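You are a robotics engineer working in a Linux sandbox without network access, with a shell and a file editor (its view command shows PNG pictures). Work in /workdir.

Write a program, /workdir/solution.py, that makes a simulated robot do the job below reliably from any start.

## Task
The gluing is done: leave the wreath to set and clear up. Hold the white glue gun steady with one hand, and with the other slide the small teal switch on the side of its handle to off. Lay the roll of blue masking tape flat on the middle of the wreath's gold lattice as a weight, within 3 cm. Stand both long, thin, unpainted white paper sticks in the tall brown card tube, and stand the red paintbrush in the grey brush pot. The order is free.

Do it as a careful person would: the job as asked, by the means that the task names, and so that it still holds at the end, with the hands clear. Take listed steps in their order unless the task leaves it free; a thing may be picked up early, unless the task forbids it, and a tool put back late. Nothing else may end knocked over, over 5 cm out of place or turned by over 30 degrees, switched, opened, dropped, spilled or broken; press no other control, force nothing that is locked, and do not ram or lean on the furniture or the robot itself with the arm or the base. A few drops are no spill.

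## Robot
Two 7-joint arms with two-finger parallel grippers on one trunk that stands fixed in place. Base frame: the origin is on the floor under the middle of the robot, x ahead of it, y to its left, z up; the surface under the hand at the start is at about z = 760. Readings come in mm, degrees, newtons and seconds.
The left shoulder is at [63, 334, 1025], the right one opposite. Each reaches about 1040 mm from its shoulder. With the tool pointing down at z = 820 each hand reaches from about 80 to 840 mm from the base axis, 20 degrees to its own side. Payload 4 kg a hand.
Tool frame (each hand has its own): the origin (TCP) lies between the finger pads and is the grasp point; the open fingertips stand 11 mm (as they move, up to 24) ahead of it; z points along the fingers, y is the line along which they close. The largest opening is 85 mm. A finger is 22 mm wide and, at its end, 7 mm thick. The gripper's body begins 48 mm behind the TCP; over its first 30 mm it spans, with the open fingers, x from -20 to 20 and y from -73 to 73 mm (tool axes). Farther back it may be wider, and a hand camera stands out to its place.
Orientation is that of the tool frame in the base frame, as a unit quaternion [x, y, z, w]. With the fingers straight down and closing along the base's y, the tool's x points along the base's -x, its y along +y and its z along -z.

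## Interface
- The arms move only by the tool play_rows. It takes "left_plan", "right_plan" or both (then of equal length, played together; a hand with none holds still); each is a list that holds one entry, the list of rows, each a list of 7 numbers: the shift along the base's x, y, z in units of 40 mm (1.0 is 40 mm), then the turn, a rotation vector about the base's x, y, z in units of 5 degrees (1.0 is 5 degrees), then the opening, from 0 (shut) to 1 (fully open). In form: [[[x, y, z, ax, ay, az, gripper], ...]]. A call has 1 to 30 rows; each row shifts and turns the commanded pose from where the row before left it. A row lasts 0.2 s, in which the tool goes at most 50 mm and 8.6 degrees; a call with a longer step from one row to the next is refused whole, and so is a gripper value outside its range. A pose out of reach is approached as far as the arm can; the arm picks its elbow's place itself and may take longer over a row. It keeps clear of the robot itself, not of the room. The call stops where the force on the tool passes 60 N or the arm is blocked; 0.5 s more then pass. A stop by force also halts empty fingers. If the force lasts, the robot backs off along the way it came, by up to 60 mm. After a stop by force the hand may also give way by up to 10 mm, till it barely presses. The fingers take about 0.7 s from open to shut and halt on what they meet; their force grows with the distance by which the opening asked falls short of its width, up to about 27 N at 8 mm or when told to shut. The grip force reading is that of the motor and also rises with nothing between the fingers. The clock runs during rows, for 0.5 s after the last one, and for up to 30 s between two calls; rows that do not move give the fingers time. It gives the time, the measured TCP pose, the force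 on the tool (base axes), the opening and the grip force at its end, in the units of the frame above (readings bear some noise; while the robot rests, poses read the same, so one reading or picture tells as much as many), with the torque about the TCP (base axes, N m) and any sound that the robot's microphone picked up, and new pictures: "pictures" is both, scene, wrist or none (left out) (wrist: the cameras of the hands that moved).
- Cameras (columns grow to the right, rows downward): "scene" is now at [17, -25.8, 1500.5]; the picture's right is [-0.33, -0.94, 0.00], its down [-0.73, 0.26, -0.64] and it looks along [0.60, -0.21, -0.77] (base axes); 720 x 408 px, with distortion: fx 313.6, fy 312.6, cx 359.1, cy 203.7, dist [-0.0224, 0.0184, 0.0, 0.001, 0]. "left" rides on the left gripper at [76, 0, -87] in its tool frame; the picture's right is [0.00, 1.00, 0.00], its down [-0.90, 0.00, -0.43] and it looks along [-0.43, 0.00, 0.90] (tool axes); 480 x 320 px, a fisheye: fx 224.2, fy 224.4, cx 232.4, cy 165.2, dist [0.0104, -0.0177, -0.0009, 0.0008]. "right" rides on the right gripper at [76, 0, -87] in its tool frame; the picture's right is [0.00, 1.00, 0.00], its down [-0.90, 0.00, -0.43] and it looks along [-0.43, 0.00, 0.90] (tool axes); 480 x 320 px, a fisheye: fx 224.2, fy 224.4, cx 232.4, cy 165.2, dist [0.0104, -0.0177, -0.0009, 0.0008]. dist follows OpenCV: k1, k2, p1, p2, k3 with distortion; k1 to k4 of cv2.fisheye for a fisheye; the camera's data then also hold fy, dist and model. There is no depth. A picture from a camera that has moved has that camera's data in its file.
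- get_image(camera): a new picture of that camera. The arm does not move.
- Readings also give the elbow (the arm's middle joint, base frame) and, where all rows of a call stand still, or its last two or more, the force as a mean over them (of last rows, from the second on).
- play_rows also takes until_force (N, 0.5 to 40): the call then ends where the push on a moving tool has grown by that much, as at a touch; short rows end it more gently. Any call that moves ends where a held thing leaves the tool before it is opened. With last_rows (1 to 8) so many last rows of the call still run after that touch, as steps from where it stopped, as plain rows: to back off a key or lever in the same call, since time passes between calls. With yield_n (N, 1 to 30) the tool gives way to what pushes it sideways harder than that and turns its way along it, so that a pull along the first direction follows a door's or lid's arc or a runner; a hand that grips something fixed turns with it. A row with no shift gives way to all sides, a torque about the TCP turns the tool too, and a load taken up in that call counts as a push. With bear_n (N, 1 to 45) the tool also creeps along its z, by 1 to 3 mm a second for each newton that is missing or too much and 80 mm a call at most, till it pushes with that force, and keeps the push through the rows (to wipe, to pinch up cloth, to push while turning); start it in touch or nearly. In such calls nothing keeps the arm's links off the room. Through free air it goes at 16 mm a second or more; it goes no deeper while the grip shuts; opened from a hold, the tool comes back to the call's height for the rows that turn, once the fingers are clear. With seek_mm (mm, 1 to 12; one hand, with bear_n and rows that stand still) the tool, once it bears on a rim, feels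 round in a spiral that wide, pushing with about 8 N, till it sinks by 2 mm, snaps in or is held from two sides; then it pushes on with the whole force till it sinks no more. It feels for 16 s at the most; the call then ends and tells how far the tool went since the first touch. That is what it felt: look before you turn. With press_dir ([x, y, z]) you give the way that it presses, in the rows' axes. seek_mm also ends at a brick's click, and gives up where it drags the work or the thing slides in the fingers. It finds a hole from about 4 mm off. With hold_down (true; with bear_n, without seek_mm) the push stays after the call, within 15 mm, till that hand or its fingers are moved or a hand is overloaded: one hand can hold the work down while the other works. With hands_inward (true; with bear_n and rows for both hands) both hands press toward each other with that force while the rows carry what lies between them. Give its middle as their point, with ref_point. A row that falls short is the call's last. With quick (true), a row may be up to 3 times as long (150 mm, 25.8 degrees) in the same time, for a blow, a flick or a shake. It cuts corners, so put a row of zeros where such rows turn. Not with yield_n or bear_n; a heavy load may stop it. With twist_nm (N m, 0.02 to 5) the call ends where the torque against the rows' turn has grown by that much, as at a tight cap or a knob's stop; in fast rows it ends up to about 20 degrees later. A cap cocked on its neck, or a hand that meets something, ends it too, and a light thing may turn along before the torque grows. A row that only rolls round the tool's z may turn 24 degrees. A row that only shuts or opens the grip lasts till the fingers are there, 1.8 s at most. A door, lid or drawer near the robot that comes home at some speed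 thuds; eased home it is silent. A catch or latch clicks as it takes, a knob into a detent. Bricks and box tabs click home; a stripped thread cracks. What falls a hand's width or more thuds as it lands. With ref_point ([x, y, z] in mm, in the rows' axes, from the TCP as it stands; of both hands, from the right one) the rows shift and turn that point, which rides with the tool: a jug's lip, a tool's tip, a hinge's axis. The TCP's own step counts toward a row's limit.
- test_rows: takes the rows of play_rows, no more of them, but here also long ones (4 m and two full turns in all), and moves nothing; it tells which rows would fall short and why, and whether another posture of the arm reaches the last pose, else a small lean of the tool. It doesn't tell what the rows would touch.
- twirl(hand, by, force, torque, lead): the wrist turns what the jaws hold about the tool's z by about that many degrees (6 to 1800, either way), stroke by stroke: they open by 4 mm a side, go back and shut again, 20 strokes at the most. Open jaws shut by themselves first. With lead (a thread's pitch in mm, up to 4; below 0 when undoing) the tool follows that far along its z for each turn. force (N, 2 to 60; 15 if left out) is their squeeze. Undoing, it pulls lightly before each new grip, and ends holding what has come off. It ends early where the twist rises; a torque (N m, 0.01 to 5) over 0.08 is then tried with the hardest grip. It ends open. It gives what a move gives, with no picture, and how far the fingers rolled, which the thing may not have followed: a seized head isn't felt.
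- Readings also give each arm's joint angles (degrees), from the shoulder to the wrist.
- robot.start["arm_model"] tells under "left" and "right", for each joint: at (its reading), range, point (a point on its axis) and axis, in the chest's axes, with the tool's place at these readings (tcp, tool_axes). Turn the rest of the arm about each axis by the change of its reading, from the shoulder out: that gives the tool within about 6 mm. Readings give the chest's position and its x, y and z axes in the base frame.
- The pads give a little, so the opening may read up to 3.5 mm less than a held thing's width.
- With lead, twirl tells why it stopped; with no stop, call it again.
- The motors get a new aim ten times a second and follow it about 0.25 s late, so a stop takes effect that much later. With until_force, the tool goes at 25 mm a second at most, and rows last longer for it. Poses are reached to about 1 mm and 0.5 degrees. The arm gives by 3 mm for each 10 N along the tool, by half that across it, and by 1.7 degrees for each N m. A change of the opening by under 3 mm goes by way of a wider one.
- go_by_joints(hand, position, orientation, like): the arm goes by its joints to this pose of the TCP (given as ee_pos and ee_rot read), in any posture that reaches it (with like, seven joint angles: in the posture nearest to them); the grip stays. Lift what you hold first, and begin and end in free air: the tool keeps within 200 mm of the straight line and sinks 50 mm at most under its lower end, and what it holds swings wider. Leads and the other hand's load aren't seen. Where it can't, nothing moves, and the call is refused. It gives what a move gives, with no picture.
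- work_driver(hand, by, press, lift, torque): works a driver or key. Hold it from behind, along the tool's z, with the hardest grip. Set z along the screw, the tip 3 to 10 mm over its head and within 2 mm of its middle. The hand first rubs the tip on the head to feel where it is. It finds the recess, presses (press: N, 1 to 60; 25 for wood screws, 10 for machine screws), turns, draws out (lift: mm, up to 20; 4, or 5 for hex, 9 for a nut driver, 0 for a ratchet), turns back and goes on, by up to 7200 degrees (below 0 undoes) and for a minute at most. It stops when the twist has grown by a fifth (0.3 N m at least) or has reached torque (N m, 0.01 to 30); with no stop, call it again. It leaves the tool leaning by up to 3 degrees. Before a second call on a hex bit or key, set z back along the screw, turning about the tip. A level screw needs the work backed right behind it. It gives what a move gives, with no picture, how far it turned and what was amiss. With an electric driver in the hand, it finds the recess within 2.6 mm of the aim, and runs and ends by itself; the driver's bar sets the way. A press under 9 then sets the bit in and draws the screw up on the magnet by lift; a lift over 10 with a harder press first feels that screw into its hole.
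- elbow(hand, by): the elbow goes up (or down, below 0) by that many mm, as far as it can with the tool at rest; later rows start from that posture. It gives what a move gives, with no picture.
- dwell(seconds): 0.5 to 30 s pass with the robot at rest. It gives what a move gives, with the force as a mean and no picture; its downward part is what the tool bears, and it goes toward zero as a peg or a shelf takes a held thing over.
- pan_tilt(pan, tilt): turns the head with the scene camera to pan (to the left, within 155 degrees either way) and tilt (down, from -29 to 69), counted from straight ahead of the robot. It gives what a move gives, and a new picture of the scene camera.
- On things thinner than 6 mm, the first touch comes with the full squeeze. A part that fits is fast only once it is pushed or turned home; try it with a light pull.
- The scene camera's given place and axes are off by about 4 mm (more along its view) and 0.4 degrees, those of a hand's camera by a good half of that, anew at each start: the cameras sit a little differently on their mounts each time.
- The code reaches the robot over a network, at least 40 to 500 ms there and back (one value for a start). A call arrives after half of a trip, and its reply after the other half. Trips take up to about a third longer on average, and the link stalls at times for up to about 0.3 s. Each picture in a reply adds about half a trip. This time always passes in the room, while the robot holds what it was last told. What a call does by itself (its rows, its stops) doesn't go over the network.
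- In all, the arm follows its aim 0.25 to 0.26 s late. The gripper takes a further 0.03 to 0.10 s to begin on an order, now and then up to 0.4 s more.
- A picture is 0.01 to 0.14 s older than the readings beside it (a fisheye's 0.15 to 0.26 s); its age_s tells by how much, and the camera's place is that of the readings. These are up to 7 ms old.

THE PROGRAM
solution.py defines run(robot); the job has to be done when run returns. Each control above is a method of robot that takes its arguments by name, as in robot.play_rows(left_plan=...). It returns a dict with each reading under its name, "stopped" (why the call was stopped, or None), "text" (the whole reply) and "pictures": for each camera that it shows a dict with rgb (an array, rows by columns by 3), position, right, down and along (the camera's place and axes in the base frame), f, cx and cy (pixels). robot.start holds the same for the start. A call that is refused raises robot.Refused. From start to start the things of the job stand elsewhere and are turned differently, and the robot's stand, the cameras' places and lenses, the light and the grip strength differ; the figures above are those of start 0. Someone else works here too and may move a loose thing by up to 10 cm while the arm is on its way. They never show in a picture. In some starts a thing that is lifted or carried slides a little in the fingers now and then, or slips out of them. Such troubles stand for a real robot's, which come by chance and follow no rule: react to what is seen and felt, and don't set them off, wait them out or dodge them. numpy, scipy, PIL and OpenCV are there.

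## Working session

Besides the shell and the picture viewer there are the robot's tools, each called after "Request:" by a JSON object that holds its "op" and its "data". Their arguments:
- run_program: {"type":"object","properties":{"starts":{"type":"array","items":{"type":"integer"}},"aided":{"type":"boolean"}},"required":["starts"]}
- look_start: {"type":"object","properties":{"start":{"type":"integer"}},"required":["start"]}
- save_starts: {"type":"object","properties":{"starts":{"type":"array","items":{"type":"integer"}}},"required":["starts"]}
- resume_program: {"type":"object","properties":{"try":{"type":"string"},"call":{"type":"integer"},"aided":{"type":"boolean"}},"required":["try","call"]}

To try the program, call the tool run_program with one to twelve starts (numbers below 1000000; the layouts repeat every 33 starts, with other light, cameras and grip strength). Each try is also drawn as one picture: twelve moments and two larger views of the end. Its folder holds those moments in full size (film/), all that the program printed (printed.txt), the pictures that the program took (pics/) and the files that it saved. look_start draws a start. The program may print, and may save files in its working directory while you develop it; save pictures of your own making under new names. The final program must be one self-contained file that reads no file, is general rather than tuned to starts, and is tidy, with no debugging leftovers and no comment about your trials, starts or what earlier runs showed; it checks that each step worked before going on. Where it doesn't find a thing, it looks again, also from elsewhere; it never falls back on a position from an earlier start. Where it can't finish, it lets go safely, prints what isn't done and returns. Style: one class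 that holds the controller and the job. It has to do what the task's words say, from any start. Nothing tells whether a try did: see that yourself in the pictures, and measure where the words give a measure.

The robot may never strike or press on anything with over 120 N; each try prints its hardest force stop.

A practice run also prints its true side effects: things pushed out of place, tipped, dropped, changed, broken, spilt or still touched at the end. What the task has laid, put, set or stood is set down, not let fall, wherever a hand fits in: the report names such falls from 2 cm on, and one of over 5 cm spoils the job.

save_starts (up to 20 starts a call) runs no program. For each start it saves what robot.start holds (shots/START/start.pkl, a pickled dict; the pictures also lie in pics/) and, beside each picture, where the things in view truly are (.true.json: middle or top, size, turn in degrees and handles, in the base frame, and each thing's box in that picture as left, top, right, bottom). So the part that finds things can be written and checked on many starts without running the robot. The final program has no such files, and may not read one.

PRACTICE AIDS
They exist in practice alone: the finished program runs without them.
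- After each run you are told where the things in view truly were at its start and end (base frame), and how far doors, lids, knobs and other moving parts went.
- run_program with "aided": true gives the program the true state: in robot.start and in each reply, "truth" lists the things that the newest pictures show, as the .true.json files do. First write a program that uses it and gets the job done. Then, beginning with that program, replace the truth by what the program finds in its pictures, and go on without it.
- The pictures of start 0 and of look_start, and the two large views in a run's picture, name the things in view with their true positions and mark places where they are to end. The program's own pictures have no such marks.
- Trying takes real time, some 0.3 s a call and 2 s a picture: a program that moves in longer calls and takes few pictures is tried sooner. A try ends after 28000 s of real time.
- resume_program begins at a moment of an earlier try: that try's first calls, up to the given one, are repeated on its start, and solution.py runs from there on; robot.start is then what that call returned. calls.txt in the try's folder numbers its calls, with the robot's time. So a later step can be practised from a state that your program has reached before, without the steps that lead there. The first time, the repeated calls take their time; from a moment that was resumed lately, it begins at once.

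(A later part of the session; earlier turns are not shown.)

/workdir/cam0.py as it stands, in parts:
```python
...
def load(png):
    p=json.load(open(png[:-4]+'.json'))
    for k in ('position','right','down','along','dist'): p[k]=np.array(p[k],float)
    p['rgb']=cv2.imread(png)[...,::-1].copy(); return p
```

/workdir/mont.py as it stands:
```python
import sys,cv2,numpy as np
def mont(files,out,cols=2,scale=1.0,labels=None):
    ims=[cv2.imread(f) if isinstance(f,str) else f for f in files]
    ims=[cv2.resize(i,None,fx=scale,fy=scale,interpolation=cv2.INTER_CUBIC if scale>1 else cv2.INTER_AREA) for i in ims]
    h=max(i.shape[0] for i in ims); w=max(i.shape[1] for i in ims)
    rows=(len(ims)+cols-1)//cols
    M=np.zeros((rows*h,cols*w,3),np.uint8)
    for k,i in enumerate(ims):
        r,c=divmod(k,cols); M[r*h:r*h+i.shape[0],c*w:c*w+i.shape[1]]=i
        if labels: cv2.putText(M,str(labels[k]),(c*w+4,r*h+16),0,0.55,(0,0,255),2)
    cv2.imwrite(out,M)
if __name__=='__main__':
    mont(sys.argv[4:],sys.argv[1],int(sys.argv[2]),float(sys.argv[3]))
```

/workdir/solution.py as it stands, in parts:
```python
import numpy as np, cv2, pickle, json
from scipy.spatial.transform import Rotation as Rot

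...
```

View /workdir/v/a.png

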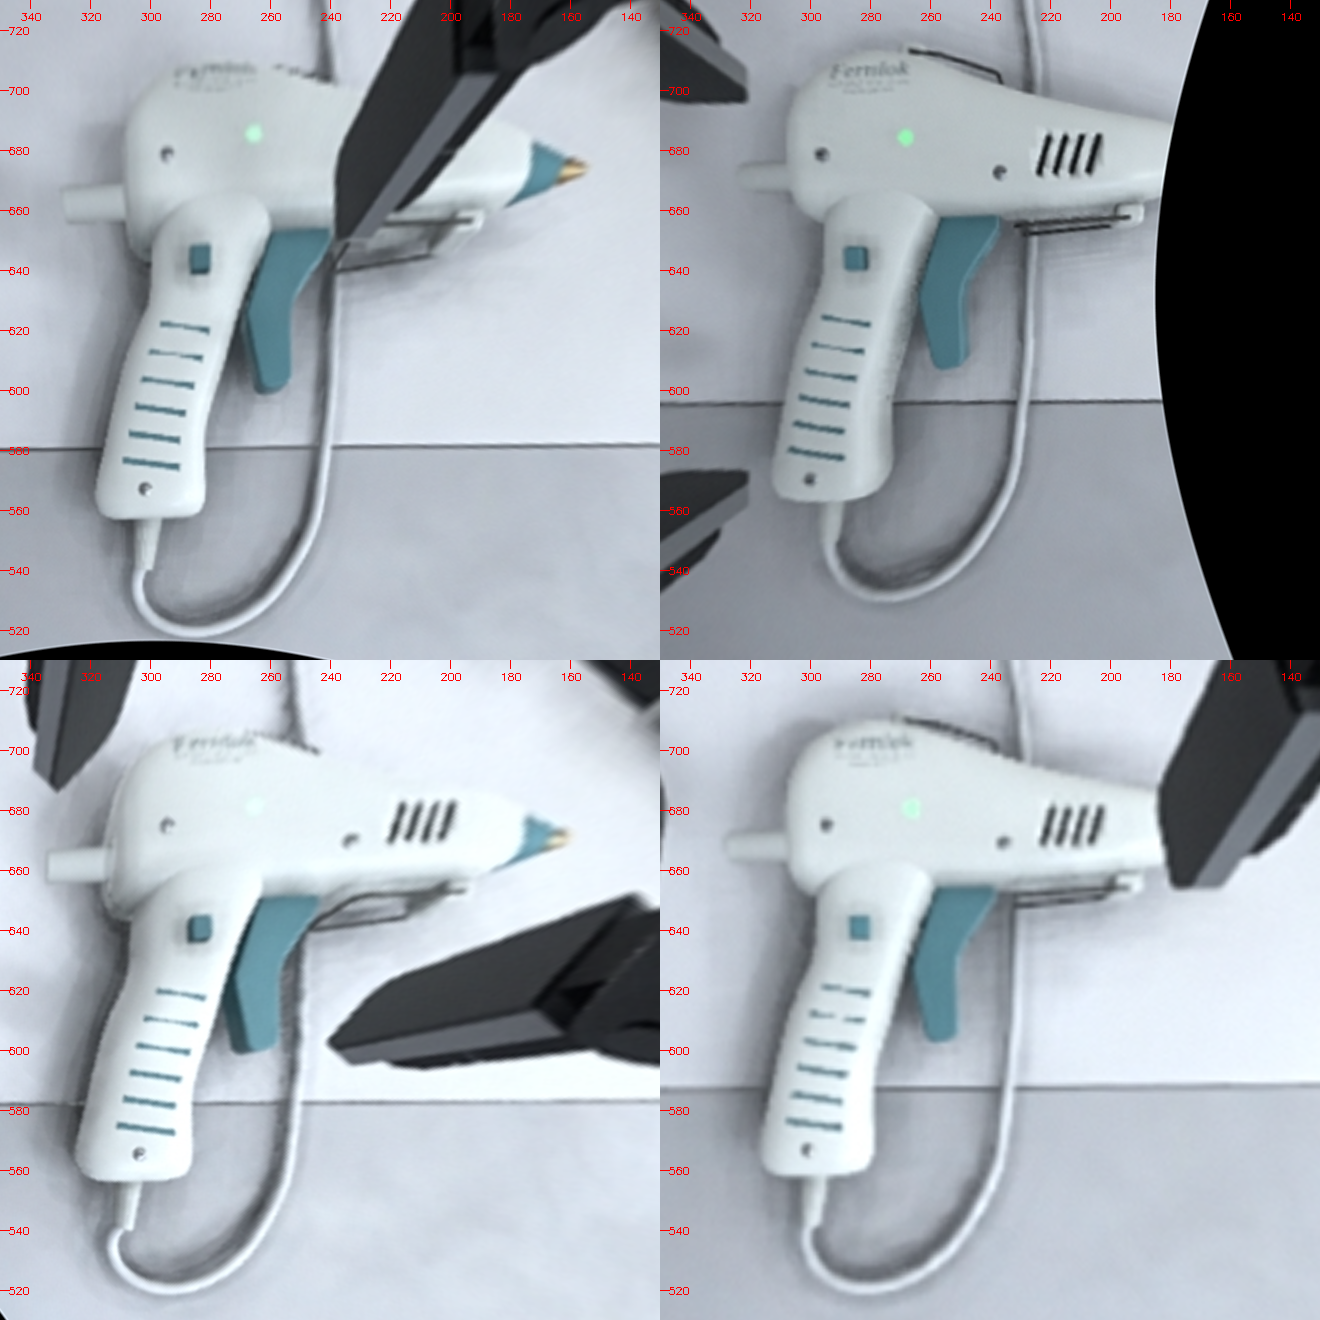

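```bash
mkdir -p /workdir/src; cd /workdir/src; cat > a_head.py <<'E'
"""Clear up after gluing a wreath: switch the glue gun off, weight the lattice with the tape,
stand the red brush in its pot and the two paper sticks in the card tube.

Lengths are in mm and angles in degrees, in the robot's base frame. A pose is a pair of a position
and a matrix whose columns are the tool's axes.
"""
import cv2
import numpy as np
from scipy import ndimage, optimize
from scipy.spatial.transform import Rotation

HANDS = ("left", "right")
UP = np.array([0.0, 0.0, 1.0])
TABLE = 760.0

# The arms and hands.
UPPER_ARM, FOREARM, WRIST_TO_TCP = 421.0, 314.4, 309.5
FULL_OPENING = 85.0
FINGERTIP = 24.0                      # how far the shut fingertips stand ahead of the TCP
HAND_CAMERA = np.array([76.0, 0.0, -87.0])
LINK_BALLS = [(1, 3, 7, 54.0), (3, 5, 6, 52.0), (5, 6, 3, 48.0)]    # joint, joint, balls, radius
HAND_BALLS = np.array([                                             # x, y, z, radius in the tool frame
    [0, 0, -105, 46], [0, 42, -58, 32], [0, -42, -58, 32], [76, 0, -92, 27],
    [55, 25, -155, 30], [55, -25, -155, 30]], float)
JOINT_MARGIN = 6.0

E
cat > b_geom.py <<'E'

# ---------------------------------------------------------------- geometry

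def unit(vector):
    return vector / np.linalg.norm(vector, axis=-1, keepdims=True)


def heading(angle):
    """The level unit vector at this angle from the base's x."""
    return np.array([np.cos(np.radians(angle)), np.sin(np.radians(angle)), 0.0])


def bearing(vector):
    return np.degrees(np.arctan2(vector[1], vector[0]))


def turn(axis, angle):
    return Rotation.from_rotvec(np.radians(angle) * np.asarray(axis, float)).as_matrix()


def at_height(point, z):
    return np.array([point[0], point[1], z], float)


def tool_axes(camera_side, lean=0.0):
    """Fingers down, the hand camera toward camera_side; then the fingers lean toward that side."""
    x = heading(camera_side)
    y = np.cross(-UP, x)
    return turn(y, lean) @ np.column_stack([x, y, -UP])


def shifted(pose, shift):
    return pose[0] + shift, pose[1]


def finger_balls(opening):
    half = opening / 2
    return np.array([[0, side * (half + out), z, radius] for side in (1, -1)
                     for out, z, radius in ((3, 10, 13), (10, -18, 19))], float)


def rod_balls(start, end, radius):
    count = int(np.linalg.norm(end - start) / radius) + 2
    return np.column_stack([np.linspace(start, end, count), np.full(count, radius)])


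def cross_matrix(v):
    return np.array([[0, -v[2], v[1]], [v[2], 0, -v[0]], [-v[1], v[0], 0]])


def forward(arm, joints):
    """For rows of joint angles: each joint's point and axis, the TCP and the tool's axes."""
    joints = np.atleast_2d(joints)
    spin = np.tile(np.eye(3), (len(joints), 1, 1))
    shift = np.tile(arm["chest"], (len(joints), 1))
    points, axes = [], []
    for point, axis, angle in zip(arm["point"], unit(arm["axis"]), np.radians(joints - arm["at"]).T):
        points.append(spin @ point + shift)
        axes.append(spin @ axis)
        k = cross_matrix(axis)
        spin = spin @ (np.eye(3) + np.sin(angle)[:, None, None] * k + (1 - np.cos(angle))[:, None, None] * (k @ k))
        shift = points[-1] - spin @ point
    return np.stack(points, 1), np.stack(axes, 1), spin @ arm["tcp"] + shift, spin @ arm["tool_axes"].T


def converge(arm, joints, position, axes, rounds=6):
    """Take rows of joint angles to their poses by the least motion; also tells which got there."""
    for done in range(rounds + 1):
        points, hinges, tcp, tool = forward(arm, joints)
        twist = Rotation.from_matrix(axes @ tool.transpose(0, 2, 1)).as_rotvec()
        error = np.hstack([(position - tcp) / 300, twist])
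        if done == rounds:
            return joints, np.linalg.norm(error, axis=1) < 0.003
        jacobian = np.concatenate([np.cross(hinges, tcp[:, None] - points) / 300, hinges], 2)
        normal = jacobian.transpose(0, 2, 1) @ jacobian + 1e-3 * np.eye(6)
        step = np.degrees(jacobian @ np.linalg.solve(normal, error[..., None]))[..., 0]
        joints = joints + step / np.maximum(1, np.abs(step).max(1, keepdims=True) / 20)


def postures(arm, pose):
    """Rough joint angles for a pose, for elbows all the way from inward over up to outward."""
    points, hinges, _, straight_tool = (part[0] for part in forward(arm, np.zeros(7)))
    sense = np.sign(hinges.sum(1))
    span = pose[0] - WRIST_TO_TCP * pose[1][:, 2] - points[1]
    length = np.linalg.norm(span)
    if not 250 < length < UPPER_ARM + FOREARM - 4:
        return np.empty((0, 7))
    along = (UPPER_ARM ** 2 - FOREARM ** 2 + length ** 2) / (2 * length)
    side = unit(np.cross(span, UP))
    swivel = np.radians(np.arange(-82.0, 83.0, 15.0))[:, None]
    out = np.cos(swivel) * unit(np.cross(side, span)) + np.sin(swivel) * side
    elbow = along * unit(span) + np.sqrt(UPPER_ARM ** 2 - along ** 2) * out
    upper, fore = unit(elbow), unit(span - elbow)
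    hinge = unit(np.cross(upper, fore))
    upper_frame, fore_frame = (np.stack([np.cross(hinge, link), hinge, link], 2) for link in (upper, fore))
    wrist = fore_frame.transpose(0, 2, 1) @ pose[1] @ straight_tool.T
    joints = np.column_stack([Rotation.from_matrix(upper_frame).as_euler("ZYZ", degrees=True),
                              np.degrees(np.arccos((upper * fore).sum(1))),
                              Rotation.from_matrix(wrist).as_euler("ZYZ", degrees=True)])
    flipped = joints * [1, 1, 1, 1, 1, -1, 1] + [0, 0, 0, 0, 180, 0, 180]
    return (np.vstack([joints, flipped]) * sense + 180) % 360 - 180


def arm_balls(arm, joints, carried):
    """Balls that cover the arm's links, then those carried in the tool frame: centres and radii."""
    points, _, tcp, tool = forward(arm, joints)
    centres = [np.linspace(points[:, a], points[:, b], count + 1, axis=1)[:, 1:] for a, b, count, _ in LINK_BALLS]
    centres.append(tcp[:, None] + carried[:, :3] @ tool.transpose(0, 2, 1))
    radii = [np.full(count, radius) for _, _, count, radius in LINK_BALLS] + [carried[:, 3]]
    return np.concatenate(centres, 1), np.concatenate(radii)

E
cat > d_ctrl.py <<'E'

class WreathJob:
    """The controller of both arms and the head, and the job that they do."""

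    def __init__(self, robot):
        self.robot = robot
        self.state = dict(robot.start)
        chest = np.array(self.state["chest position"], float)
        self.arms = {hand: {"chest": chest, **{key: np.array(value, float) for key, value in model.items()}}
                     for hand, model in self.state["arm_model"].items()}
        self.opening = {hand: FULL_OPENING for hand in HANDS}
        self.load = {hand: np.empty((0, 4)) for hand in HANDS}     # balls round what a hand holds
        self.obstacles = {}                                        # name: balls round a tall thing
        self.floor = TABLE + 250                                   # until the table has been looked at
        self.random = np.random.default_rng(0)

    # ------------------------------------------------------------ controller

    def call(self, control, **arguments):
        reply = getattr(self.robot, control)(**arguments)
        self.state.update(reply)
        return reply

    def pose(self, hand):
        return (np.array(self.state[hand + "_ee_pos"], float),
                Rotation.from_quat(self.state[hand + "_ee_rot"]).as_matrix())

    def joints(self, hand):
        return np.array(self.state[hand + "_joint angles"], float)

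    def width(self, hand):
        return self.state[hand + "_gripper_width"]

    def play(self, hand, shift=(0, 0, 0), spin=(0, 0, 0), speed=150.0, rows=1, **options):
        """Shift and turn the tool evenly, at this speed in mm/s. Tells why it stopped, or None."""
        shift, spin = np.asarray(shift, float), np.asarray(spin, float)
        rows = max(rows, int(np.ceil(max(np.linalg.norm(shift) / (0.2 * speed), np.linalg.norm(spin) / 5))))
        row = [*map(float, shift / rows / 40), *map(float, spin / rows / 5), self.opening[hand] / FULL_OPENING]
        for first in range(0, rows, 30):
            reply = self.call("play_rows", **{hand + "_plan": [[row] * min(30, rows - first)]}, **options)
            if reply["stopped"]:
                return reply["stopped"]
        return None

    def move(self, hand, pose, **options):
        """Go straight to a pose. Tells why the tool stopped, or None."""
        position, axes = self.pose(hand)
        spin = Rotation.from_matrix(pose[1] @ axes.T).as_rotvec(degrees=True)
        return self.play(hand, pose[0] - position, spin, **options)

    def grip(self, hand, opening):
        """Set the fingers and give them time; tells the width that they came to."""
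        self.opening[hand] = opening
        self.play(hand, rows=3)
        return self.width(hand)

    def photo(self, camera):
        if camera != "scene":
            self.call("dwell", seconds=0.5)
        return self.call("get_image", camera=camera)["pictures"][camera]

    def head_photo(self, target):
        offset = target - [0, 0, 1500]
        tilt = np.degrees(np.arctan2(-offset[2], np.hypot(*offset[:2])))
        self.call("pan_tilt", pan=float(bearing(offset)), tilt=float(np.clip(tilt, -25, 68)))
        return self.photo("scene")

    # ------------------------------------------------------------ planning

    def carried(self, hand):
        return np.vstack([HAND_BALLS, finger_balls(self.opening[hand]), self.load[hand]])

    def clearance(self, hand, joints, carried=None, floor=None, ignore=()):
        """For rows of joint angles, the least gap to the table, tall things, the trunk and the other arm."""
        carried = self.carried(hand) if carried is None else carried
        centres, radii = arm_balls(self.arms[hand], joints, carried)
        other = HANDS[hand == "left"]
        other_centres, other_radii = arm_balls(self.arms[other], self.joints(other), self.carried(other))
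        fixed = [balls for name, balls in self.obstacles.items() if name not in ignore]
        fixed += [TRUNK_BALLS, np.column_stack([other_centres[0], other_radii])]
        fixed = np.vstack(fixed)
        gaps = (distance.cdist(centres.reshape(-1, 3), fixed[:, :3]) - fixed[:, 3]).min(1).reshape(len(centres), -1)
        gaps = np.minimum(gaps, centres[..., 2] - (self.floor if floor is None else floor))
        gaps = np.minimum(gaps, np.minimum(SIDE_LIMIT - np.abs(centres[..., 1]), FRONT_LIMIT - centres[..., 0]))
        gaps = (gaps - radii).min(1)
        own, tool = slice(0, LINK_BALLS[0][2] + 2), slice(-len(carried), None)
        apart = np.linalg.norm(centres[:, own, None] - centres[:, None, tool], axis=3)
        return np.minimum(gaps, (apart - radii[own, None] - radii[tool]).min((1, 2)))

    def joint_room(self, hand, joints):
        low, high = self.arms[hand]["range"].T
        return np.minimum(joints - low, high - joints).min(1)

    def best_posture(self, hand, paths, penalties=None, start=None, **scene):
        """Choose among tool paths (lists of poses, as many in each) and the postures to begin them in.

        Gives the cost, the path's index and the joint angles at its first and last pose, or None.
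        """
        arm = self.arms[hand]
        seeds = [postures(arm, path[0]) for path in paths]
        owner = np.repeat(np.arange(len(paths)), [len(seed) for seed in seeds])
        joints = first = np.vstack(seeds)
        room, gap = np.full((2, len(joints)), np.inf)
        for stage in range(len(paths[0])):
            if not len(joints):
                return None
            position, axes = (np.array([path[stage][part] for path in paths])[owner] for part in (0, 1))
            joints, reached = converge(arm, joints, position, axes)
            first = first if stage else joints
            room = np.minimum(room, self.joint_room(hand, joints))
            gap = np.minimum(gap, self.clearance(hand, joints, **scene))
            keep = reached & (room > JOINT_MARGIN) & (gap > 0)
            joints, first, owner, room, gap = joints[keep], first[keep], owner[keep], room[keep], gap[keep]
        if not len(joints):
            return None
        travel = np.linalg.norm(first - (self.joints(hand) if start is None else start), axis=1)
        cost = travel / 100 + 3 * np.exp(-(room - JOINT_MARGIN) / 10) + 4 * np.exp(-gap / 20)
        cost += np.exp(-np.abs(joints[:, 5]) / 12) * 2 + np.abs(joints - first).max(1) / 60
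        if penalties is not None:
            cost += np.asarray(penalties)[owner]
        best = np.argmin(cost)
        return cost[best], owner[best], first[best], joints[best]

    def route(self, hand, goal):
        """Joint angles to pass on a clear way to the goal, found by trying detours of growing size."""
        start = self.joints(hand)
        ends = self.clearance(hand, np.array([start, goal]))

        def clear(corners):
            joints = np.vstack([np.linspace(a, b, int(np.abs(b - a).max() / 3) + 2)
                                for a, b in zip(corners, corners[1:])])
            needed = [gap - 4 + 0.7 * np.abs(joints - end).max(1) for gap, end in zip(ends, (start, goal))]
            return np.all(self.clearance(hand, joints) > np.minimum(TRAVEL_GAP, np.minimum(*needed)))

        if clear([start, goal]):
            return [goal]
        low, high = self.arms[hand]["range"].T
        for count, spread in ((1, 12), (1, 25), (2, 20), (1, 45), (2, 35), (3, 30), (2, 55), (3, 50)):
            shares = np.sort(self.random.uniform(0, 1, (400, count, 1)), 1)
            vias = start + shares * (goal - start) + self.random.normal(0, spread, (400, count, 7))
            vias = np.clip(vias, low + JOINT_MARGIN, high - JOINT_MARGIN)
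            vias = vias[self.clearance(hand, vias.reshape(-1, 7)).reshape(-1, count).min(1) > TRAVEL_GAP]
            ways = [np.vstack([start, via, goal]) for via in vias]
            for way in sorted(ways, key=lambda way: np.linalg.norm(np.diff(way, axis=0), axis=1).sum())[:80]:
                if clear(way):
                    return list(way[1:])
        raise RuntimeError(f"no clear way for the {hand} arm")

    def travel(self, hand, goal):
        """Take the arm through free air to these joint angles, in short legs."""
        for corner in self.route(hand, goal):
            start = self.joints(hand)
            legs = int(np.max(np.abs(corner - start) / LEG_LIMITS)) + 1
            for joints in np.linspace(start, corner, legs + 1)[1:]:
                _, _, tcp, tool = forward(self.arms[hand], joints)
                reply = self.call("go_by_joints", hand=hand, position=tcp[0].tolist(), like=joints.tolist(),
                                  orientation=Rotation.from_matrix(tool[0]).as_quat().tolist())
                if reply["stopped"]:
                    raise RuntimeError(f"the {hand} arm was stopped: {reply['stopped']}")

    def reach(self, hand, paths, penalties=None, **scene):
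        """Travel to the beginning of the best of these tool paths, and tell which that is."""
        choice = self.best_posture(hand, paths, penalties, **scene)
        if choice is None:
            raise RuntimeError(f"the {hand} arm has no posture for its next step")
        self.travel(hand, choice[2])
        return choice[1]

    def rest(self, hand):
        """Hold the hand high and to its side, out of the head camera's view of the table."""
        side = 1 if hand == "left" else -1
        self.reach(hand, [[(np.array([330.0, side * 640.0, 1230.0]), tool_axes(camera_side, lean))]
                          for camera_side in range(0, 360, 45) for lean in (-25, 0, 25)])

E
cat >> a_head.py <<'E'
LEG_LIMITS = np.array([35, 30, 45, 35, 60, 45, 100.0])               # the most a joint turns in one leg
TRAVEL_GAP = 35.0
SIDE_LIMIT, FRONT_LIMIT = 950.0, 1050.0
TRUNK_BALLS = np.array([[0, 0, z, 55] for z in range(760, 1440, 50)] + [[0, 0, 1490, 105]], float)

E
sed -i 's/^from scipy.spatial.transform import Rotation/from scipy.spatial import distance\nfrom scipy.spatial.transform import Rotation/' a_head.py
cat > ../dev.py <<'E'

import pickle, time as _time
class Dev(WreathJob):
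    verbose = True
    ncall = 0
    def call(self, control, **a):
        r = WreathJob.call(self, control, **a)
        self.ncall += 1
        hand = a.get('hand') or ('left' if 'left_plan' in a else 'right' if 'right_plan' in a else None)
        if hand and self.verbose:
            extra = {k: v for k, v in a.items() if k not in ('hand', 'left_plan', 'right_plan', 'position', 'orientation', 'like')}
            s = f"#{self.ncall} t={r['time']} {control[:4]} {hand[0]} {r[hand+'_ee_pos']} F{r[hand+'_force']} w{r[hand+'_gripper_width']} g{r[hand+'_grasp_force']} {extra or ''}"
            if 'like' in a: s += f" dq={np.abs(self.joints(hand)-a['like']).max():.1f} dp={np.linalg.norm(self.pose(hand)[0]-a['position']):.1f} J{np.round(self.joints(hand)).astype(int).tolist()}"
            if r['stopped']: s += ' STOP ' + str(r['stopped'])
            snd = [l for l in r['text'].split('\n') if 'sound' in l or 'heard' in l]
            print(s, *snd)
        return r
    def true(self, name):
        return [t for t in self.state.get('truth', []) if t['name'] == name]
E
cat > ../exp2.py <<'E'
def run(robot):
    j = Dev(robot)
    t0=_time.process_time()
    for h in HANDS: j.rest(h)
    print(j.state['text'])
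    j.head_photo(np.array([560, 0, 760.]))
    j.floor = TABLE + 30
    for n, hgt in (('tall card tube', 220), ('brush pot', 98)):
        c = np.array(j.true(n)[0]['centre']); j.obstacles[n] = rod_balls(at_height(c, 760), at_height(c, 760 + hgt - 15), 48)
    gun = np.array(j.true('glue gun')[0]['centre'])
    sw = at_height(gun + [14.5, 48, 0], 794)
    grip = at_height(gun + [-49, 63, 0], 782)
    j.grip('left', 62)
    paths = []; pen = []
    for lean in (25, 35):
        R = tool_axes(166, -lean)
        paths.append([(grip - R[:, 2] * d, R) for d in (90, 45, 0)])
    k = j.reach('left', paths, floor=TABLE - 20)
    j.photo('left')
    j.move('left', paths[k][-1], speed=60)
    print(j.grip('left', 0))
    j.photo('left'); j.head_photo(sw)
    j.grip('right', 0)
    paths = []; opts=[]
    for side in (90, 75, 60, 45):
      for lean in (30, 40, 50, 60):
        for flip in (0, 1):
          R = tool_axes(side, lean) if not flip else tool_axes(side + 180, -lean)
          opts.append((side, lean, flip))
          tip = sw + [0, -12, 10]
          paths.append([(tip - R[:, 2] * (d + 24), R) for d in (70, 35, 0)])
    for o,p in zip(opts,paths):
        c = j.best_posture('right', [p], floor=TABLE)
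        if c: print(o, round(c[0],2), np.round(c[3]), j.clearance('right', c[3], floor=TABLE).round())
    k = j.reach('right', paths, floor=TABLE)
    print(opts[k])
    j.photo('right')
    j.move('right', paths[k][-1], speed=60)
    j.photo('right'); j.photo('left'); j.head_photo(sw)
    print('cpu', _time.process_time()-t0)
E
cd ..; cat src/a_head.py src/b_geom.py src/d_ctrl.py dev.py exp2.py > solution.py
python3 - <<'E'
import pickle,time,numpy as np
exec(open('solution.py').read())
s=pickle.load(open('shots/0/start.pkl','rb'))
class R: start=s
j=WreathJob(R)
for h in HANDS:
    pose=(np.array([500,100.,900]),tool_axes(100,20))
    q=postures(j.arms[h],pose); f=forward(j.arms[h],q)
    print(np.abs(f[2]-pose[0]).max(), np.abs(f[3]-pose[1]).max())
    side = 1 if h == "left" else -1
    t=time.time(); c=j.best_posture(h, [[(np.array([330.0, side * 640.0, 1230.0]), tool_axes(cs, lean))] for cs in range(0, 360, 45) for lean in (-25, 0, 25)]); print(c,time.time()-t)
    print(j.route(h,c[2]),time.time()-t)
E
```

```text
12.117961714669491 0.00015018799732283844
(np.float64(2.437973061907674), np.int64(18), array([ 32.37377361,   1.88042416,  70.19996462,  77.30538222,
        17.83355487,  86.43960463, 128.92390991]), array([ 32.37377361,   1.88042416,  70.19996462,  77.30538222,
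        17.83355487,  86.43960463, 128.92390991])) 0.08772134780883789Traceback (most recent call last):
  File "<stdin>", line 12, in <module>
  File "<string>", line 290, in route
RuntimeError: no clear way for the left arm
```

```bash
cd /workdir; sed -i 's/self.floor = TABLE + 250 /self.floor = TABLE + 220 /' src/d_ctrl.py; cat src/a_head.py src/b_geom.py src/d_ctrl.py dev.py exp2.py > solution.py
python3 - <<'E'
import pickle,time,numpy as np
exec(open('solution.py').read())
for k in (0,4,28,16,2):
  s=pickle.load(open(f'shots/{k}/start.pkl','rb'))
  class R: start=s
  j=WreathJob(R)
  for h in HANDS:
    side = 1 if h == "left" else -1
    t=time.time(); c=j.best_posture(h, [[(np.array([330.0, side * 640.0, 1230.0]), tool_axes(cs, lean))] for cs in range(0, 360, 45) for lean in (-25, 0, 25)]); print(c[:2],time.time()-t)
    print(np.round(j.route(h,c[2])),time.time()-t)
E
```

```text
(np.float64(1.3421495618402124), np.int64(18)) 0.0550684928894043
[[ 32.   2.  70.  77.  18.  86. 129.]] 0.057126760482788086
(np.float64(1.4135502071097907), np.int64(6)) 0.05384111404418945
[[ 29.   2.  67.  77.  18.  87. 129.]] 0.05586552619934082
(np.float64(1.5297720154561574), np.int64(18)) 0.041872262954711914
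[[ 32.   2.  70.  77.  18.  86. 129.]] 0.044046640396118164
(np.float64(1.3245324338076947), np.int64(6)) 0.04699826240539551
[[ 29.   2.  67.  77.  18.  87. 129.]] 0.04902172088623047
(np.float64(1.2923429925135923), np.int64(18)) 0.04386711120605469
[[ 45.  10.  96.  77.   6.  84. 140.]] 0.04547476768493652
(np.float64(1.3199337954661157), np.int64(6)) 0.040361642837524414
[[ 29.   2.  67.  77.  18.  87. 129.]] 0.042012691497802734
(np.float64(1.6512188420731166), np.int64(18)) 0.03848552703857422
[[-91.   8. -67.  74.  30.  91. 118.]] 0.04005098342895508
(np.float64(1.3397559471907894), np.int64(6)) 0.03755760192871094
[[ 29.   2.  67.  77.  18.  87. 129.]] 0.039154767990112305
(np.float64(1.1892414396181412), np.int64(18)) 0.042655229568481445
[[ 33.   2.  70.  77.  18.  86. 129.]] 0.044174909591674805
(np.float64(1.3267311026715254), np.int64(6)) 0.03898024559020996
[[ 29.   2.  67.  77.  18.  87. 129.]] 0.04065561294555664
```

Request:
{"op": "run_program", "data": {"starts": [0,2], "aided": true}}

```text
start 0: the program ran to its end; ended at 46 s after 31 calls; force stops 0; side effects: glue gun is still touched; picture: runs/004_start0/film.png
truly, at the start (base frame, mm): glue gun middle [628.0, 236.0, 779.0], turned -89.0 degrees; masking tape middle [759.0, -330.0, 772.0], turned 86.0 degrees; lattice top [834.0, -38.0, 788.0], turned -90.0 degrees; unpainted paper stick middle [418.0, -127.0, 763.0], turned 78.0 degrees; tall card tube middle [508.0, -456.0, 870.0], turned -165.0 degrees; unpainted paper stick middle [480.0, -100.0, 763.0], turned -90.0 degrees; art brush middle [573.0, -265.0, 765.0], turned -54.0 degrees; brush pot middle [347.0, 162.0, 809.0], turned 179.0 degrees
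truly, at the end (base frame, mm): glue gun middle [628.0, 236.0, 779.0], turned -90.0 degrees; glue gun switch middle [643.0, 284.0, 792.0], slid to 7.0 (shut 0.0, open 7.0); masking tape middle [759.0, -330.0, 772.0], turned 86.0 degrees; unpainted paper stick middle [418.0, -127.0, 763.0], turned 78.0 degrees; tall card tube middle [508.0, -456.0, 870.0], turned -165.0 degrees; unpainted paper stick middle [480.0, -100.0, 763.0], turned -90.0 degrees; art brush middle [573.0, -265.0, 765.0], turned -54.0 degrees; brush pot middle [347.0, 162.0, 809.0], turned 179.0 degrees; glue gun trigger middle [636.0, 253.0, 778.0], turned to -0.0 degrees (shut 0.0, open 20.0); fitted glue stick middle [676.0, 281.0, 777.0], slid to 22.0 (shut 0.0, open 88.0); wire hanging loop middle [710.0, 250.0, 779.0], turned to -0.0 degrees (shut 0.0, open 120.0); glue gun cord middle [823.0, 272.0, 768.0]; art brush middle [698.0, 473.0, 765.0], turned -1.0 degrees; trimmed gold stick middle [861.0, 88.0, 782.0], turned -20.0 degrees; round wooden plaque middle [660.0, 565.0, 764.0], turned -70.0 degrees; long gold stick middle [730.0, -30.0, 786.0], turned -102.0 degrees
truly, parts that move: fitted glue stick slides from 0 (shut) to 88 (open) mm: 22 at the start, 22 to 22 on the way, 22 at the end; glue gun trigger turns from 0 (shut) to 20 (open) degrees: -0 at the start, -0 to -0 on the way, -0 at the end; glue gun switch slides from 0 (shut) to 7 (open) mm: 7 at the start, 7 to 7 on the way, 7 at the end; wire stand turns from 0 (shut) to 115 (open) degrees: 0 at the start, 0 to 0 on the way, 0 at the end; wire hanging loop turns from 0 (shut) to 120 (open) degrees: -0 at the start, -0 to -0 on the way, -0 at the end
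F[0.3, -0.3, 0.0] w85.2 g0.0  dq=9.9 dp=0.4 J[20, 2, 57, 77, 18, 87, 128]
time: 9.8
left_ee_pos: [329.7, 639.6, 1230.0]
left_ee_rot: [0.692, -0.689, -0.152, -0.153]
left_force: [0.1, -0.3, 0.4]
left_wrist_torque: [0.01, -0.01, 0.02]
left_gripper_width: 85.2
left_grasp_force: 0.1
left_joint angles: [28.8, 1.7, 66.3, 77.2, 18.0, 86.6, 128.5]
left_elbow: [82.6, 327.8, 1445.0]
right_ee_pos: [329.6, -640.0, 1230.0]
right_ee_rot: [0.691, 0.691, -0.152, 0.151]
right_force: [0.3, -0.3, 0.0]
right_wrist_torque: [0.02, 0.02, -0.02]
right_gripper_width: 85.2
right_grasp_force: 0.0
right_joint angles: [19.5, 1.8, 56.8, 76.8, 18.0, 87.0, 128.5]
right_elbow: [78.8, -331.6, 1448.8]
chest position: [-0.1, 0.1, 1024.8]
chest axes: [[1.0, -0.0001, 0.0], [0.0001, 1.0, 0.0], [0.0, 0.0, 1.0]]
head pan, tilt: [-19.5, 50.4]
#7 t=12.7 play l [329.7, 639.6, 1230.0] F[0.1, 0.0, -0.2] w62.1 g0.0 
#8 t=15.7 go_b l [493.3, 709.9, 1244.9] F[-0.1, -0.5, 0.7] w62.1 g0.0  dq=2.4 dp=0.3 J[35, 15, 68, 92, 43, 42, 116]
#9 t=18.6 go_b l [665.7, 551.6, 1119.8] F[-0.6, 0.5, -0.2] w62.1 g0.0  dq=4.5 dp=0.3 J[38, 26, 66, 107, 68, -1, 106]
#10 t=21.4 go_b l [542.1, 308.0, 864.0] F[0.3, 0.1, 0.5] w62.1 g0.1  dq=3.8 dp=0.5 J[41, 37, 61, 122, 100, -41, 88]
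#13 t=24.8 play l [578.2, 299.1, 781.8] F[0.4, 0.7, -0.3] w62.1 g0.0 
#14 t=26.4 play l [578.8, 300.8, 785.4] F[-0.7, 2.0, 6.0] w38.4 g27.1 
38.4
#19 t=31.1 play r [329.9, -640.0, 1230.4] F[-0.5, 0.0, 0.1] w0.0 g15.2 
(90, 30, 0) 5.45 [ 41.  79.  39.  14. -64.  74.  62.] [11.]
(90, 30, 1) 6.13 [ 44.  83.  83.  15.  72. -81.  62.] [11.]
(90, 40, 0) 3.58 [ 36.  72.   8.  36. -49.  57.  78.] [14.]
(90, 40, 1) 4.32 [ 44.  74.  40.  37. 100. -67.  83.] [14.]
(90, 50, 0) 3.18 [ 33.  71.   8.  46. -67.  53.  96.] [17.]
(90, 50, 1) 3.8 [ 39.  72.  24.  47.  98. -60.  98.] [17.]
(90, 60, 0) 2.93 [ 31.  73.   8.  52. -83.  55. 113.] [21.]
(90, 60, 1) 4.59 [ 37.  74.  23.  52.  84. -63. 113.] [9.]
(75, 60, 0) 5.68 [  44.   67.   24.   71. -113.   51.  122.] [1.]
(75, 60, 1) 5.83 [ 44.  67.  24.  71.  67. -51. 122.] [1.]
#20 t=34.1 go_b r [589.7, -368.3, 1106.8] F[0.2, 0.0, -0.5] w0.0 g15.7  dq=2.2 dp=0.8 J[23, 24, 42, 72, -16, 78, 126]
#21 t=36.5 go_b r [662.6, -48.3, 956.7] F[-0.5, 0.1, 0.2] w0.0 g15.7  dq=1.7 dp=0.7 J[24, 44, 22, 66, -48, 68, 120]
#22 t=39.1 go_b r [642.6, 190.5, 851.2] F[0.2, -0.4, -0.4] w0.0 g15.9  dq=2.8 dp=0.2 J[25, 66, 5, 61, -80, 57, 117]
(90, 60, 0)
#25 t=42.0 play r [641.2, 251.1, 815.6] F[-1.0, 0.3, 0.5] w0.0 g15.3 
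cpu 0.79260026

start 2: the program crashed; ended at 39 s after 19 calls; force stops 0; side effects: glue gun is still touched; picture: runs/004_start2/film.png
truly, at the start (base frame, mm): glue gun middle [678.0, 336.0, 779.0], turned -89.0 degrees; masking tape middle [880.0, -294.0, 772.0], turned 166.0 degrees; lattice top [884.0, 62.0, 788.0], turned -90.0 degrees; unpainted paper stick middle [459.0, -60.0, 763.0], turned -76.0 degrees; tall card tube middle [479.0, -391.0, 870.0], turned 61.0 degrees; unpainted paper stick middle [530.0, 0.0, 763.0], turned -90.0 degrees; art brush middle [593.0, 87.0, 765.0], turned -89.0 degrees; brush pot middle [442.0, 505.0, 809.0], turned 169.0 degrees
truly, at the end (base frame, mm): glue gun middle [678.0, 336.0, 779.0], turned -90.0 degrees; glue gun switch middle [693.0, 384.0, 792.0], slid to 7.0 (shut 0.0, open 7.0); masking tape middle [880.0, -294.0, 772.0], turned 166.0 degrees; lattice top [884.0, 62.0, 788.0], turned -90.0 degrees; unpainted paper stick middle [459.0, -60.0, 763.0], turned -76.0 degrees; tall card tube middle [479.0, -391.0, 870.0], turned 61.0 degrees; unpainted paper stick middle [530.0, 0.0, 763.0], turned -90.0 degrees; art brush middle [593.0, 87.0, 765.0], turned -89.0 degrees; glue gun trigger middle [686.0, 354.0, 778.0], turned to -0.0 degrees (shut 0.0, open 20.0); fitted glue stick middle [726.0, 381.0, 777.0], slid to 22.0 (shut 0.0, open 88.0); art brush middle [748.0, 573.0, 765.0], turned -1.0 degrees; glue gun cord middle [873.0, 372.0, 768.0]; round wooden plaque middle [710.0, 665.0, 764.0], turned -70.0 degrees; paint dish middle [895.0, 600.0, 775.0], turned -90.0 degrees; trimmed gold stick middle [911.0, 188.0, 782.0], turned -20.0 degrees; long gold stick middle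 [780.0, 70.0, 786.0], turned -102.0 degrees
truly, parts that move: glue gun trigger turns from 0 (shut) to 20 (open) degrees: -0 at the start, -0 to -0 on the way, -0 at the end; fitted glue stick slides from 0 (shut) to 88 (open) mm: 22 at the start, 22 to 22 on the way, 22 at the end; wire stand turns from 0 (shut) to 115 (open) degrees: 0 at the start, 0 to 0 on the way, 0 at the end; glue gun switch slides from 0 (shut) to 7 (open) mm: 7 at the start, 7 to 7 on the way, 7 at the end
#1 t=2.7 go_b l [329.4, 640.2, 1230.4] F[0.1, -0.1, 0.2] w85.2 g0.1  dq=11.0 dp=0.7 J[22, 2, 60, 77, 18, 87, 128]
#2 t=5.4 go_b r [444.1, -375.4, 1207.8] F[-0.1, -0.1, 0.5] w85.2 g0.0  dq=7.3 dp=0.9 J[25, 4, 25, 74, 10, 94, 136]
#3 t=8.2 go_b r [329.3, -640.1, 1230.3] F[-1.0, 0.7, -0.4] w85.2 g0.1  dq=8.5 dp=0.8 J[21, 2, 58, 77, 18, 87, 128]
time: 8.2
left_ee_pos: [329.8, 639.8, 1230.4]
left_ee_rot: [0.691, -0.69, -0.152, -0.153]
left_force: [-0.2, 0.3, 0.7]
left_wrist_torque: [-0.04, 0.01, -0.06]
left_gripper_width: 85.2
left_grasp_force: 0.0
left_joint angles: [22.4, 1.5, 59.4, 77.1, 18.3, 86.8, 128.2]
left_elbow: [78.7, 330.0, 1446.9]
right_ee_pos: [329.3, -640.1, 1230.3]
right_ee_rot: [0.692, 0.689, -0.152, 0.153]
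right_force: [-1.0, 0.7, -0.4]
right_wrist_torque: [0.01, 0.0, -0.02]
right_gripper_width: 85.2
right_grasp_force: 0.1
right_joint angles: [21.4, 1.6, 58.4, 77.1, 18.4, 86.9, 128.0]
right_elbow: [77.6, -334.0, 1448.7]
chest position: [0.1, 0.1, 1024.8]
chest axes: [[1.0, 0.0, 0.0], [0.0, 1.0, 0.0], [0.0, 0.0, 1.0]]
head pan, tilt: [5.2, 57.2]
#6 t=13.0 play l [329.7, 639.9, 1230.4] F[0.4, 0.7, -0.4] w62.5 g0.0 
#7 t=15.9 go_b l [442.0, 744.9, 1263.2] F[-1.4, -0.8, -0.8] w62.5 g0.0  dq=1.0 dp=1.0 J[22, 12, 58, 85, 40, 52, 118]
#8 t=18.9 go_b l [607.4, 717.2, 1242.1] F[0.1, -0.2, -0.4] w62.5 g0.0  dq=0.6 dp=0.4 J[22, 22, 59, 94, 61, 18, 110]
#9 t=21.7 go_b l [702.1, 576.8, 1072.9] F[-0.6, 0.5, 0.5] w62.5 g0.0  dq=2.2 dp=0.7 J[22, 32, 57, 102, 81, -15, 103]
#10 t=24.6 go_b l [591.9, 407.5, 863.3] F[-0.1, -1.0, 0.5] w62.5 g0.0  dq=3.7 dp=0.8 J[21, 41, 55, 110, 105, -48, 91]
#13 t=29.4 play l [628.6, 399.7, 782.0] F[0.2, -0.5, -0.1] w62.5 g0.1 
#14 t=31.4 play l [628.8, 400.9, 785.3] F[0.7, 0.0, 4.4] w38.2 g39.7 
38.2
#19 t=38.8 play r [329.8, -640.4, 1230.2] F[0.8, -0.3, -0.2] w0.0 g32.2 
Traceback (most recent call last):
  File "solution.py", line 371, in run
    k = j.reach('right', paths, floor=TABLE)
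  File "solution.py", line 308, in reach
    raise RuntimeError(f"the {hand} arm has no posture for its next step")
RuntimeError: the right arm has no posture for its next step
```

```bash
cd /workdir; P=runs/004_start0/pics; ls $P | grep png | tr '\n' ' '; python3 - <<'E'
import glob,cv2
from mont import mont
f=sorted(glob.glob('runs/004_start0/pics/*.png'))[3:]
w=[x for x in f if 'scene' not in x]
sc=cv2.resize(cv2.imread([x for x in f if 'scene' in x][-1])[80:293,200:520],(480,320),interpolation=cv2.INTER_CUBIC)
mont(w+[sc],'v/a.png',3,1,labels=[x[-13:] for x in w]+['scene'])
E
```

```text
000_left.png 000_right.png 000_scene.png 006_scene.png 007_scene.png 014_left.png 019_left.png 020_scene.png 021_scene.png 029_right.png 032_right.png 034_left.png 035_scene.png 036_scene.png 
```

View /workdir/v/a.png

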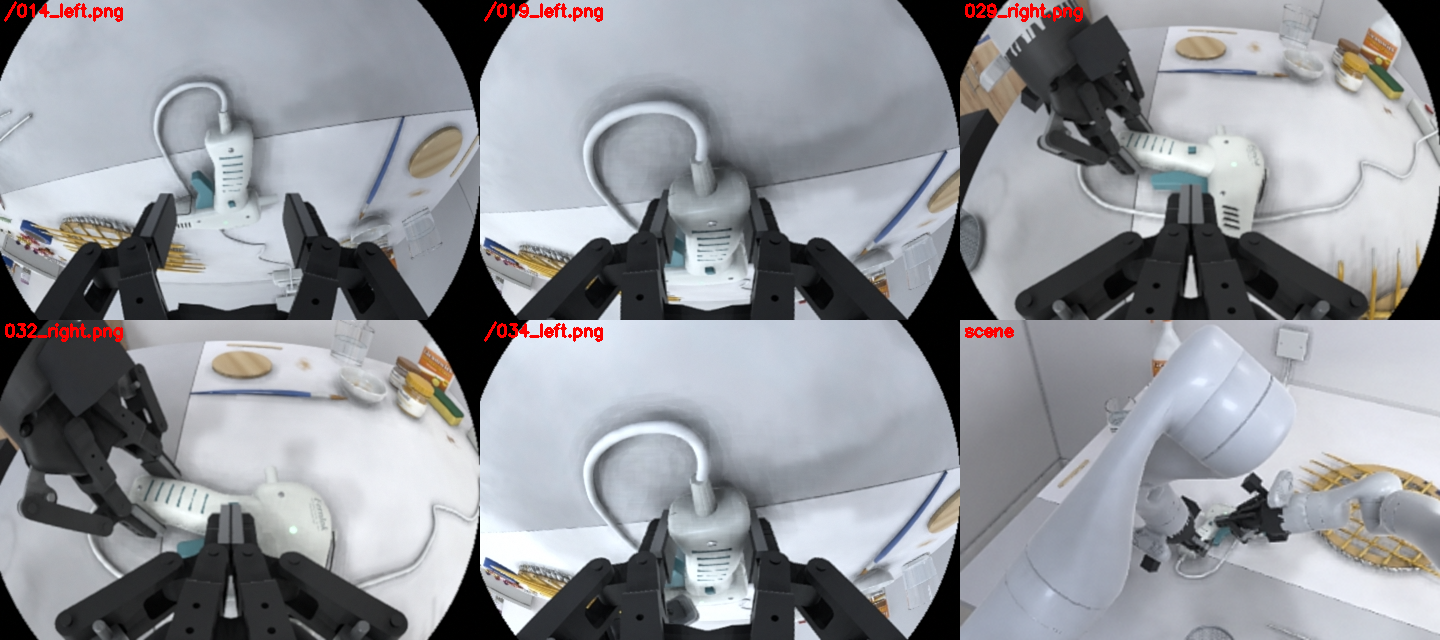

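```bash
cd /workdir; python3 - <<'E'
import glob,cv2
from mont import mont
P='runs/004_start0/pics/'
a=cv2.resize(cv2.imread(P+'029_right.png')[0:230,20:330],None,fx=2.3,fy=2.3,interpolation=cv2.INTER_CUBIC)
b=cv2.resize(cv2.imread(P+'036_scene.png')[150:280,290:460],None,fx=4,fy=4,interpolation=cv2.INTER_CUBIC)
g=lambda i:(255*(i/255.)**0.55).astype('uint8')
mont([g(a),g(b)],'v/a.png',2,1)
E
```

```text
(no output)
```

View /workdir/v/a.png

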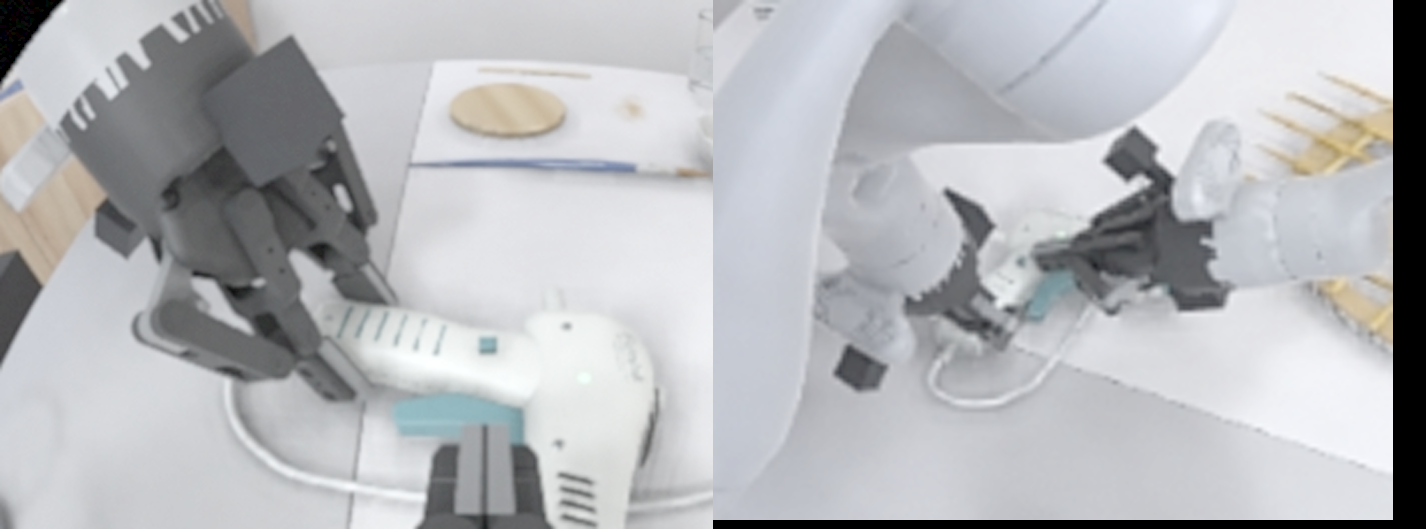

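```bash
cd /workdir; python3 - <<'E'
import re
s=open('src/a_head.py').read()
s=s.replace("""    [0, 0, -105, 46], [0, 42, -58, 32], [0, -42, -58, 32], [76, 0, -92, 27],
""","""    [0, 0, -108, 44], [0, 20, -66, 24], [0, -20, -66, 24], [78, 0, -92, 24], [-46, 0, -92, 31],
""")
s=s.replace("FINGERTIP = 24.0                      # how far the shut fingertips stand ahead of the TCP\n","FINGERTIP = 24.0                      # how far the shut fingertips stand ahead of the TCP\nFINGER_WIDTH = 22.0\n")
open('src/a_head.py','w').write(s)
s=open('src/b_geom.py').read()
a=s.index('def finger_balls'); b=s.index('def rod_balls')
s=s[:a]+'''def finger_balls(opening):
    """Balls over both fingers and their links, which draw back as they open."""
    share = opening / FULL_OPENING
    tip, half = FINGERTIP - 13 * share ** 3, opening / 2
    joint, knuckle = np.array([half + 20, tip - 51]), np.array([51 + 7 * share, -63 - 24 * share])
    outline = [(half + 2, tip - 11, 13), (half + 7, tip - 32, 15), (*joint, 16), (*(joint + knuckle) / 2, 16),
               (*knuckle, 16)]
    return np.array([[0, side * y, z, radius] for side in (1, -1) for y, z, radius in outline])


'''+s[b:]
open('src/b_geom.py','w').write(s)
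E
cat > exp2.py <<'E'
def run(robot):
    j = Dev(robot)
    j.verbose=False
    for h in HANDS: j.rest(h)
    j.head_photo(np.array([560, 0, 760.]))
    j.floor = TABLE + 30
    for n, hgt in (('tall card tube', 220), ('brush pot', 98)):
        c = np.array(j.true(n)[0]['centre']); j.obstacles[n] = rod_balls(at_height(c, 760), at_height(c, 760 + hgt - 15), 48)
    gun = np.array(j.true('glue gun')[0]['centre'])
    sw = at_height(gun + [15, 48, 0], 794)
    grip = at_height(gun + [-56, 64, 0], 783)
    j.grip('left', 62)
    paths = []; pen = []
    for lean in (35, 42):
      for R in (tool_axes(168, -lean), tool_axes(-12, lean)):
        paths.append([(grip - R[:, 2] * d, R) for d in (90, 45, 0)])
    k = j.reach('left', paths, floor=TABLE - 20); print('left', k, j.joints('left'))
    j.verbose=True
    j.photo('left')
    j.move('left', paths[k][-1], speed=60)
    print(j.grip('left', 0)); j.opening['left']=36
    j.photo('left')
    j.grip('right', 0)
    paths = []; opts=[]
    for side in (90, 82, 75, 68):
      for lean in (45, 52, 60):
          R = tool_axes(side, lean)
          opts.append((side, lean))
          edge = sw + [0, 0, 8]
          tcp = edge - R @ [-11, 0, 24]
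          paths.append([(tcp - R[:, 2] * d + [0, y, 0], R) for d, y in ((70, -12), (0, -12), (0, 12))])
    for o,p in zip(opts,paths):
        c = j.best_posture('right', [p], floor=TABLE)
        if c: print(o, round(c[0],2), np.round(c[3]), j.clearance('right', c[3], floor=TABLE).round())
    k = j.reach('right', paths, floor=TABLE)
    j.opening['left']=0
    print(opts[k])
    j.photo('right')
    j.verbose=False
    R = paths[k][0][1]
    def edge(): 
        p, A = j.pose('right'); return p + A @ [-11, 0, 24]
    for y in (-18, -15, -12, -9, -6, -3, 0, 3, 6, 9):
        j.move('right', (sw + [0, y, 8] - R @ [-11, 0, 24], R), speed=60)
        st = j.play('right', [0, 0, -22], speed=8, until_force=2)
        print(y, (edge() - sw).round(1), j.state['right_force'], j.state['left_force'], st)
        j.play('right', [0, 0, 12], speed=60)
    j.verbose=True
    j.move('right', (sw + [0, -14, 8] - R @ [-11, 0, 24], R), speed=60)
    j.move('right', (sw + [0, -14, -1] - R @ [-11, 0, 24], R), speed=30)
    for i in range(12):
        j.play('right', [0, 2, 0], speed=10, rows=2)
        print('   ', (edge() - sw).round(1), j.state['left_force'], j.state['left_ee_pos'], j.state['left_wrist_torque'])
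        if j.state['right_force'][1] < -12: break
    print(j.state['text'])
    j.play('right', [0, -5, 0], speed=20)
    j.move('right', paths[k][0], speed=60)
    j.photo('right'); print(j.true('glue gun switch'), j.true('glue gun'))
E
cat src/a_head.py src/b_geom.py src/d_ctrl.py dev.py exp2.py > solution.py
```

```text
(no output)
```

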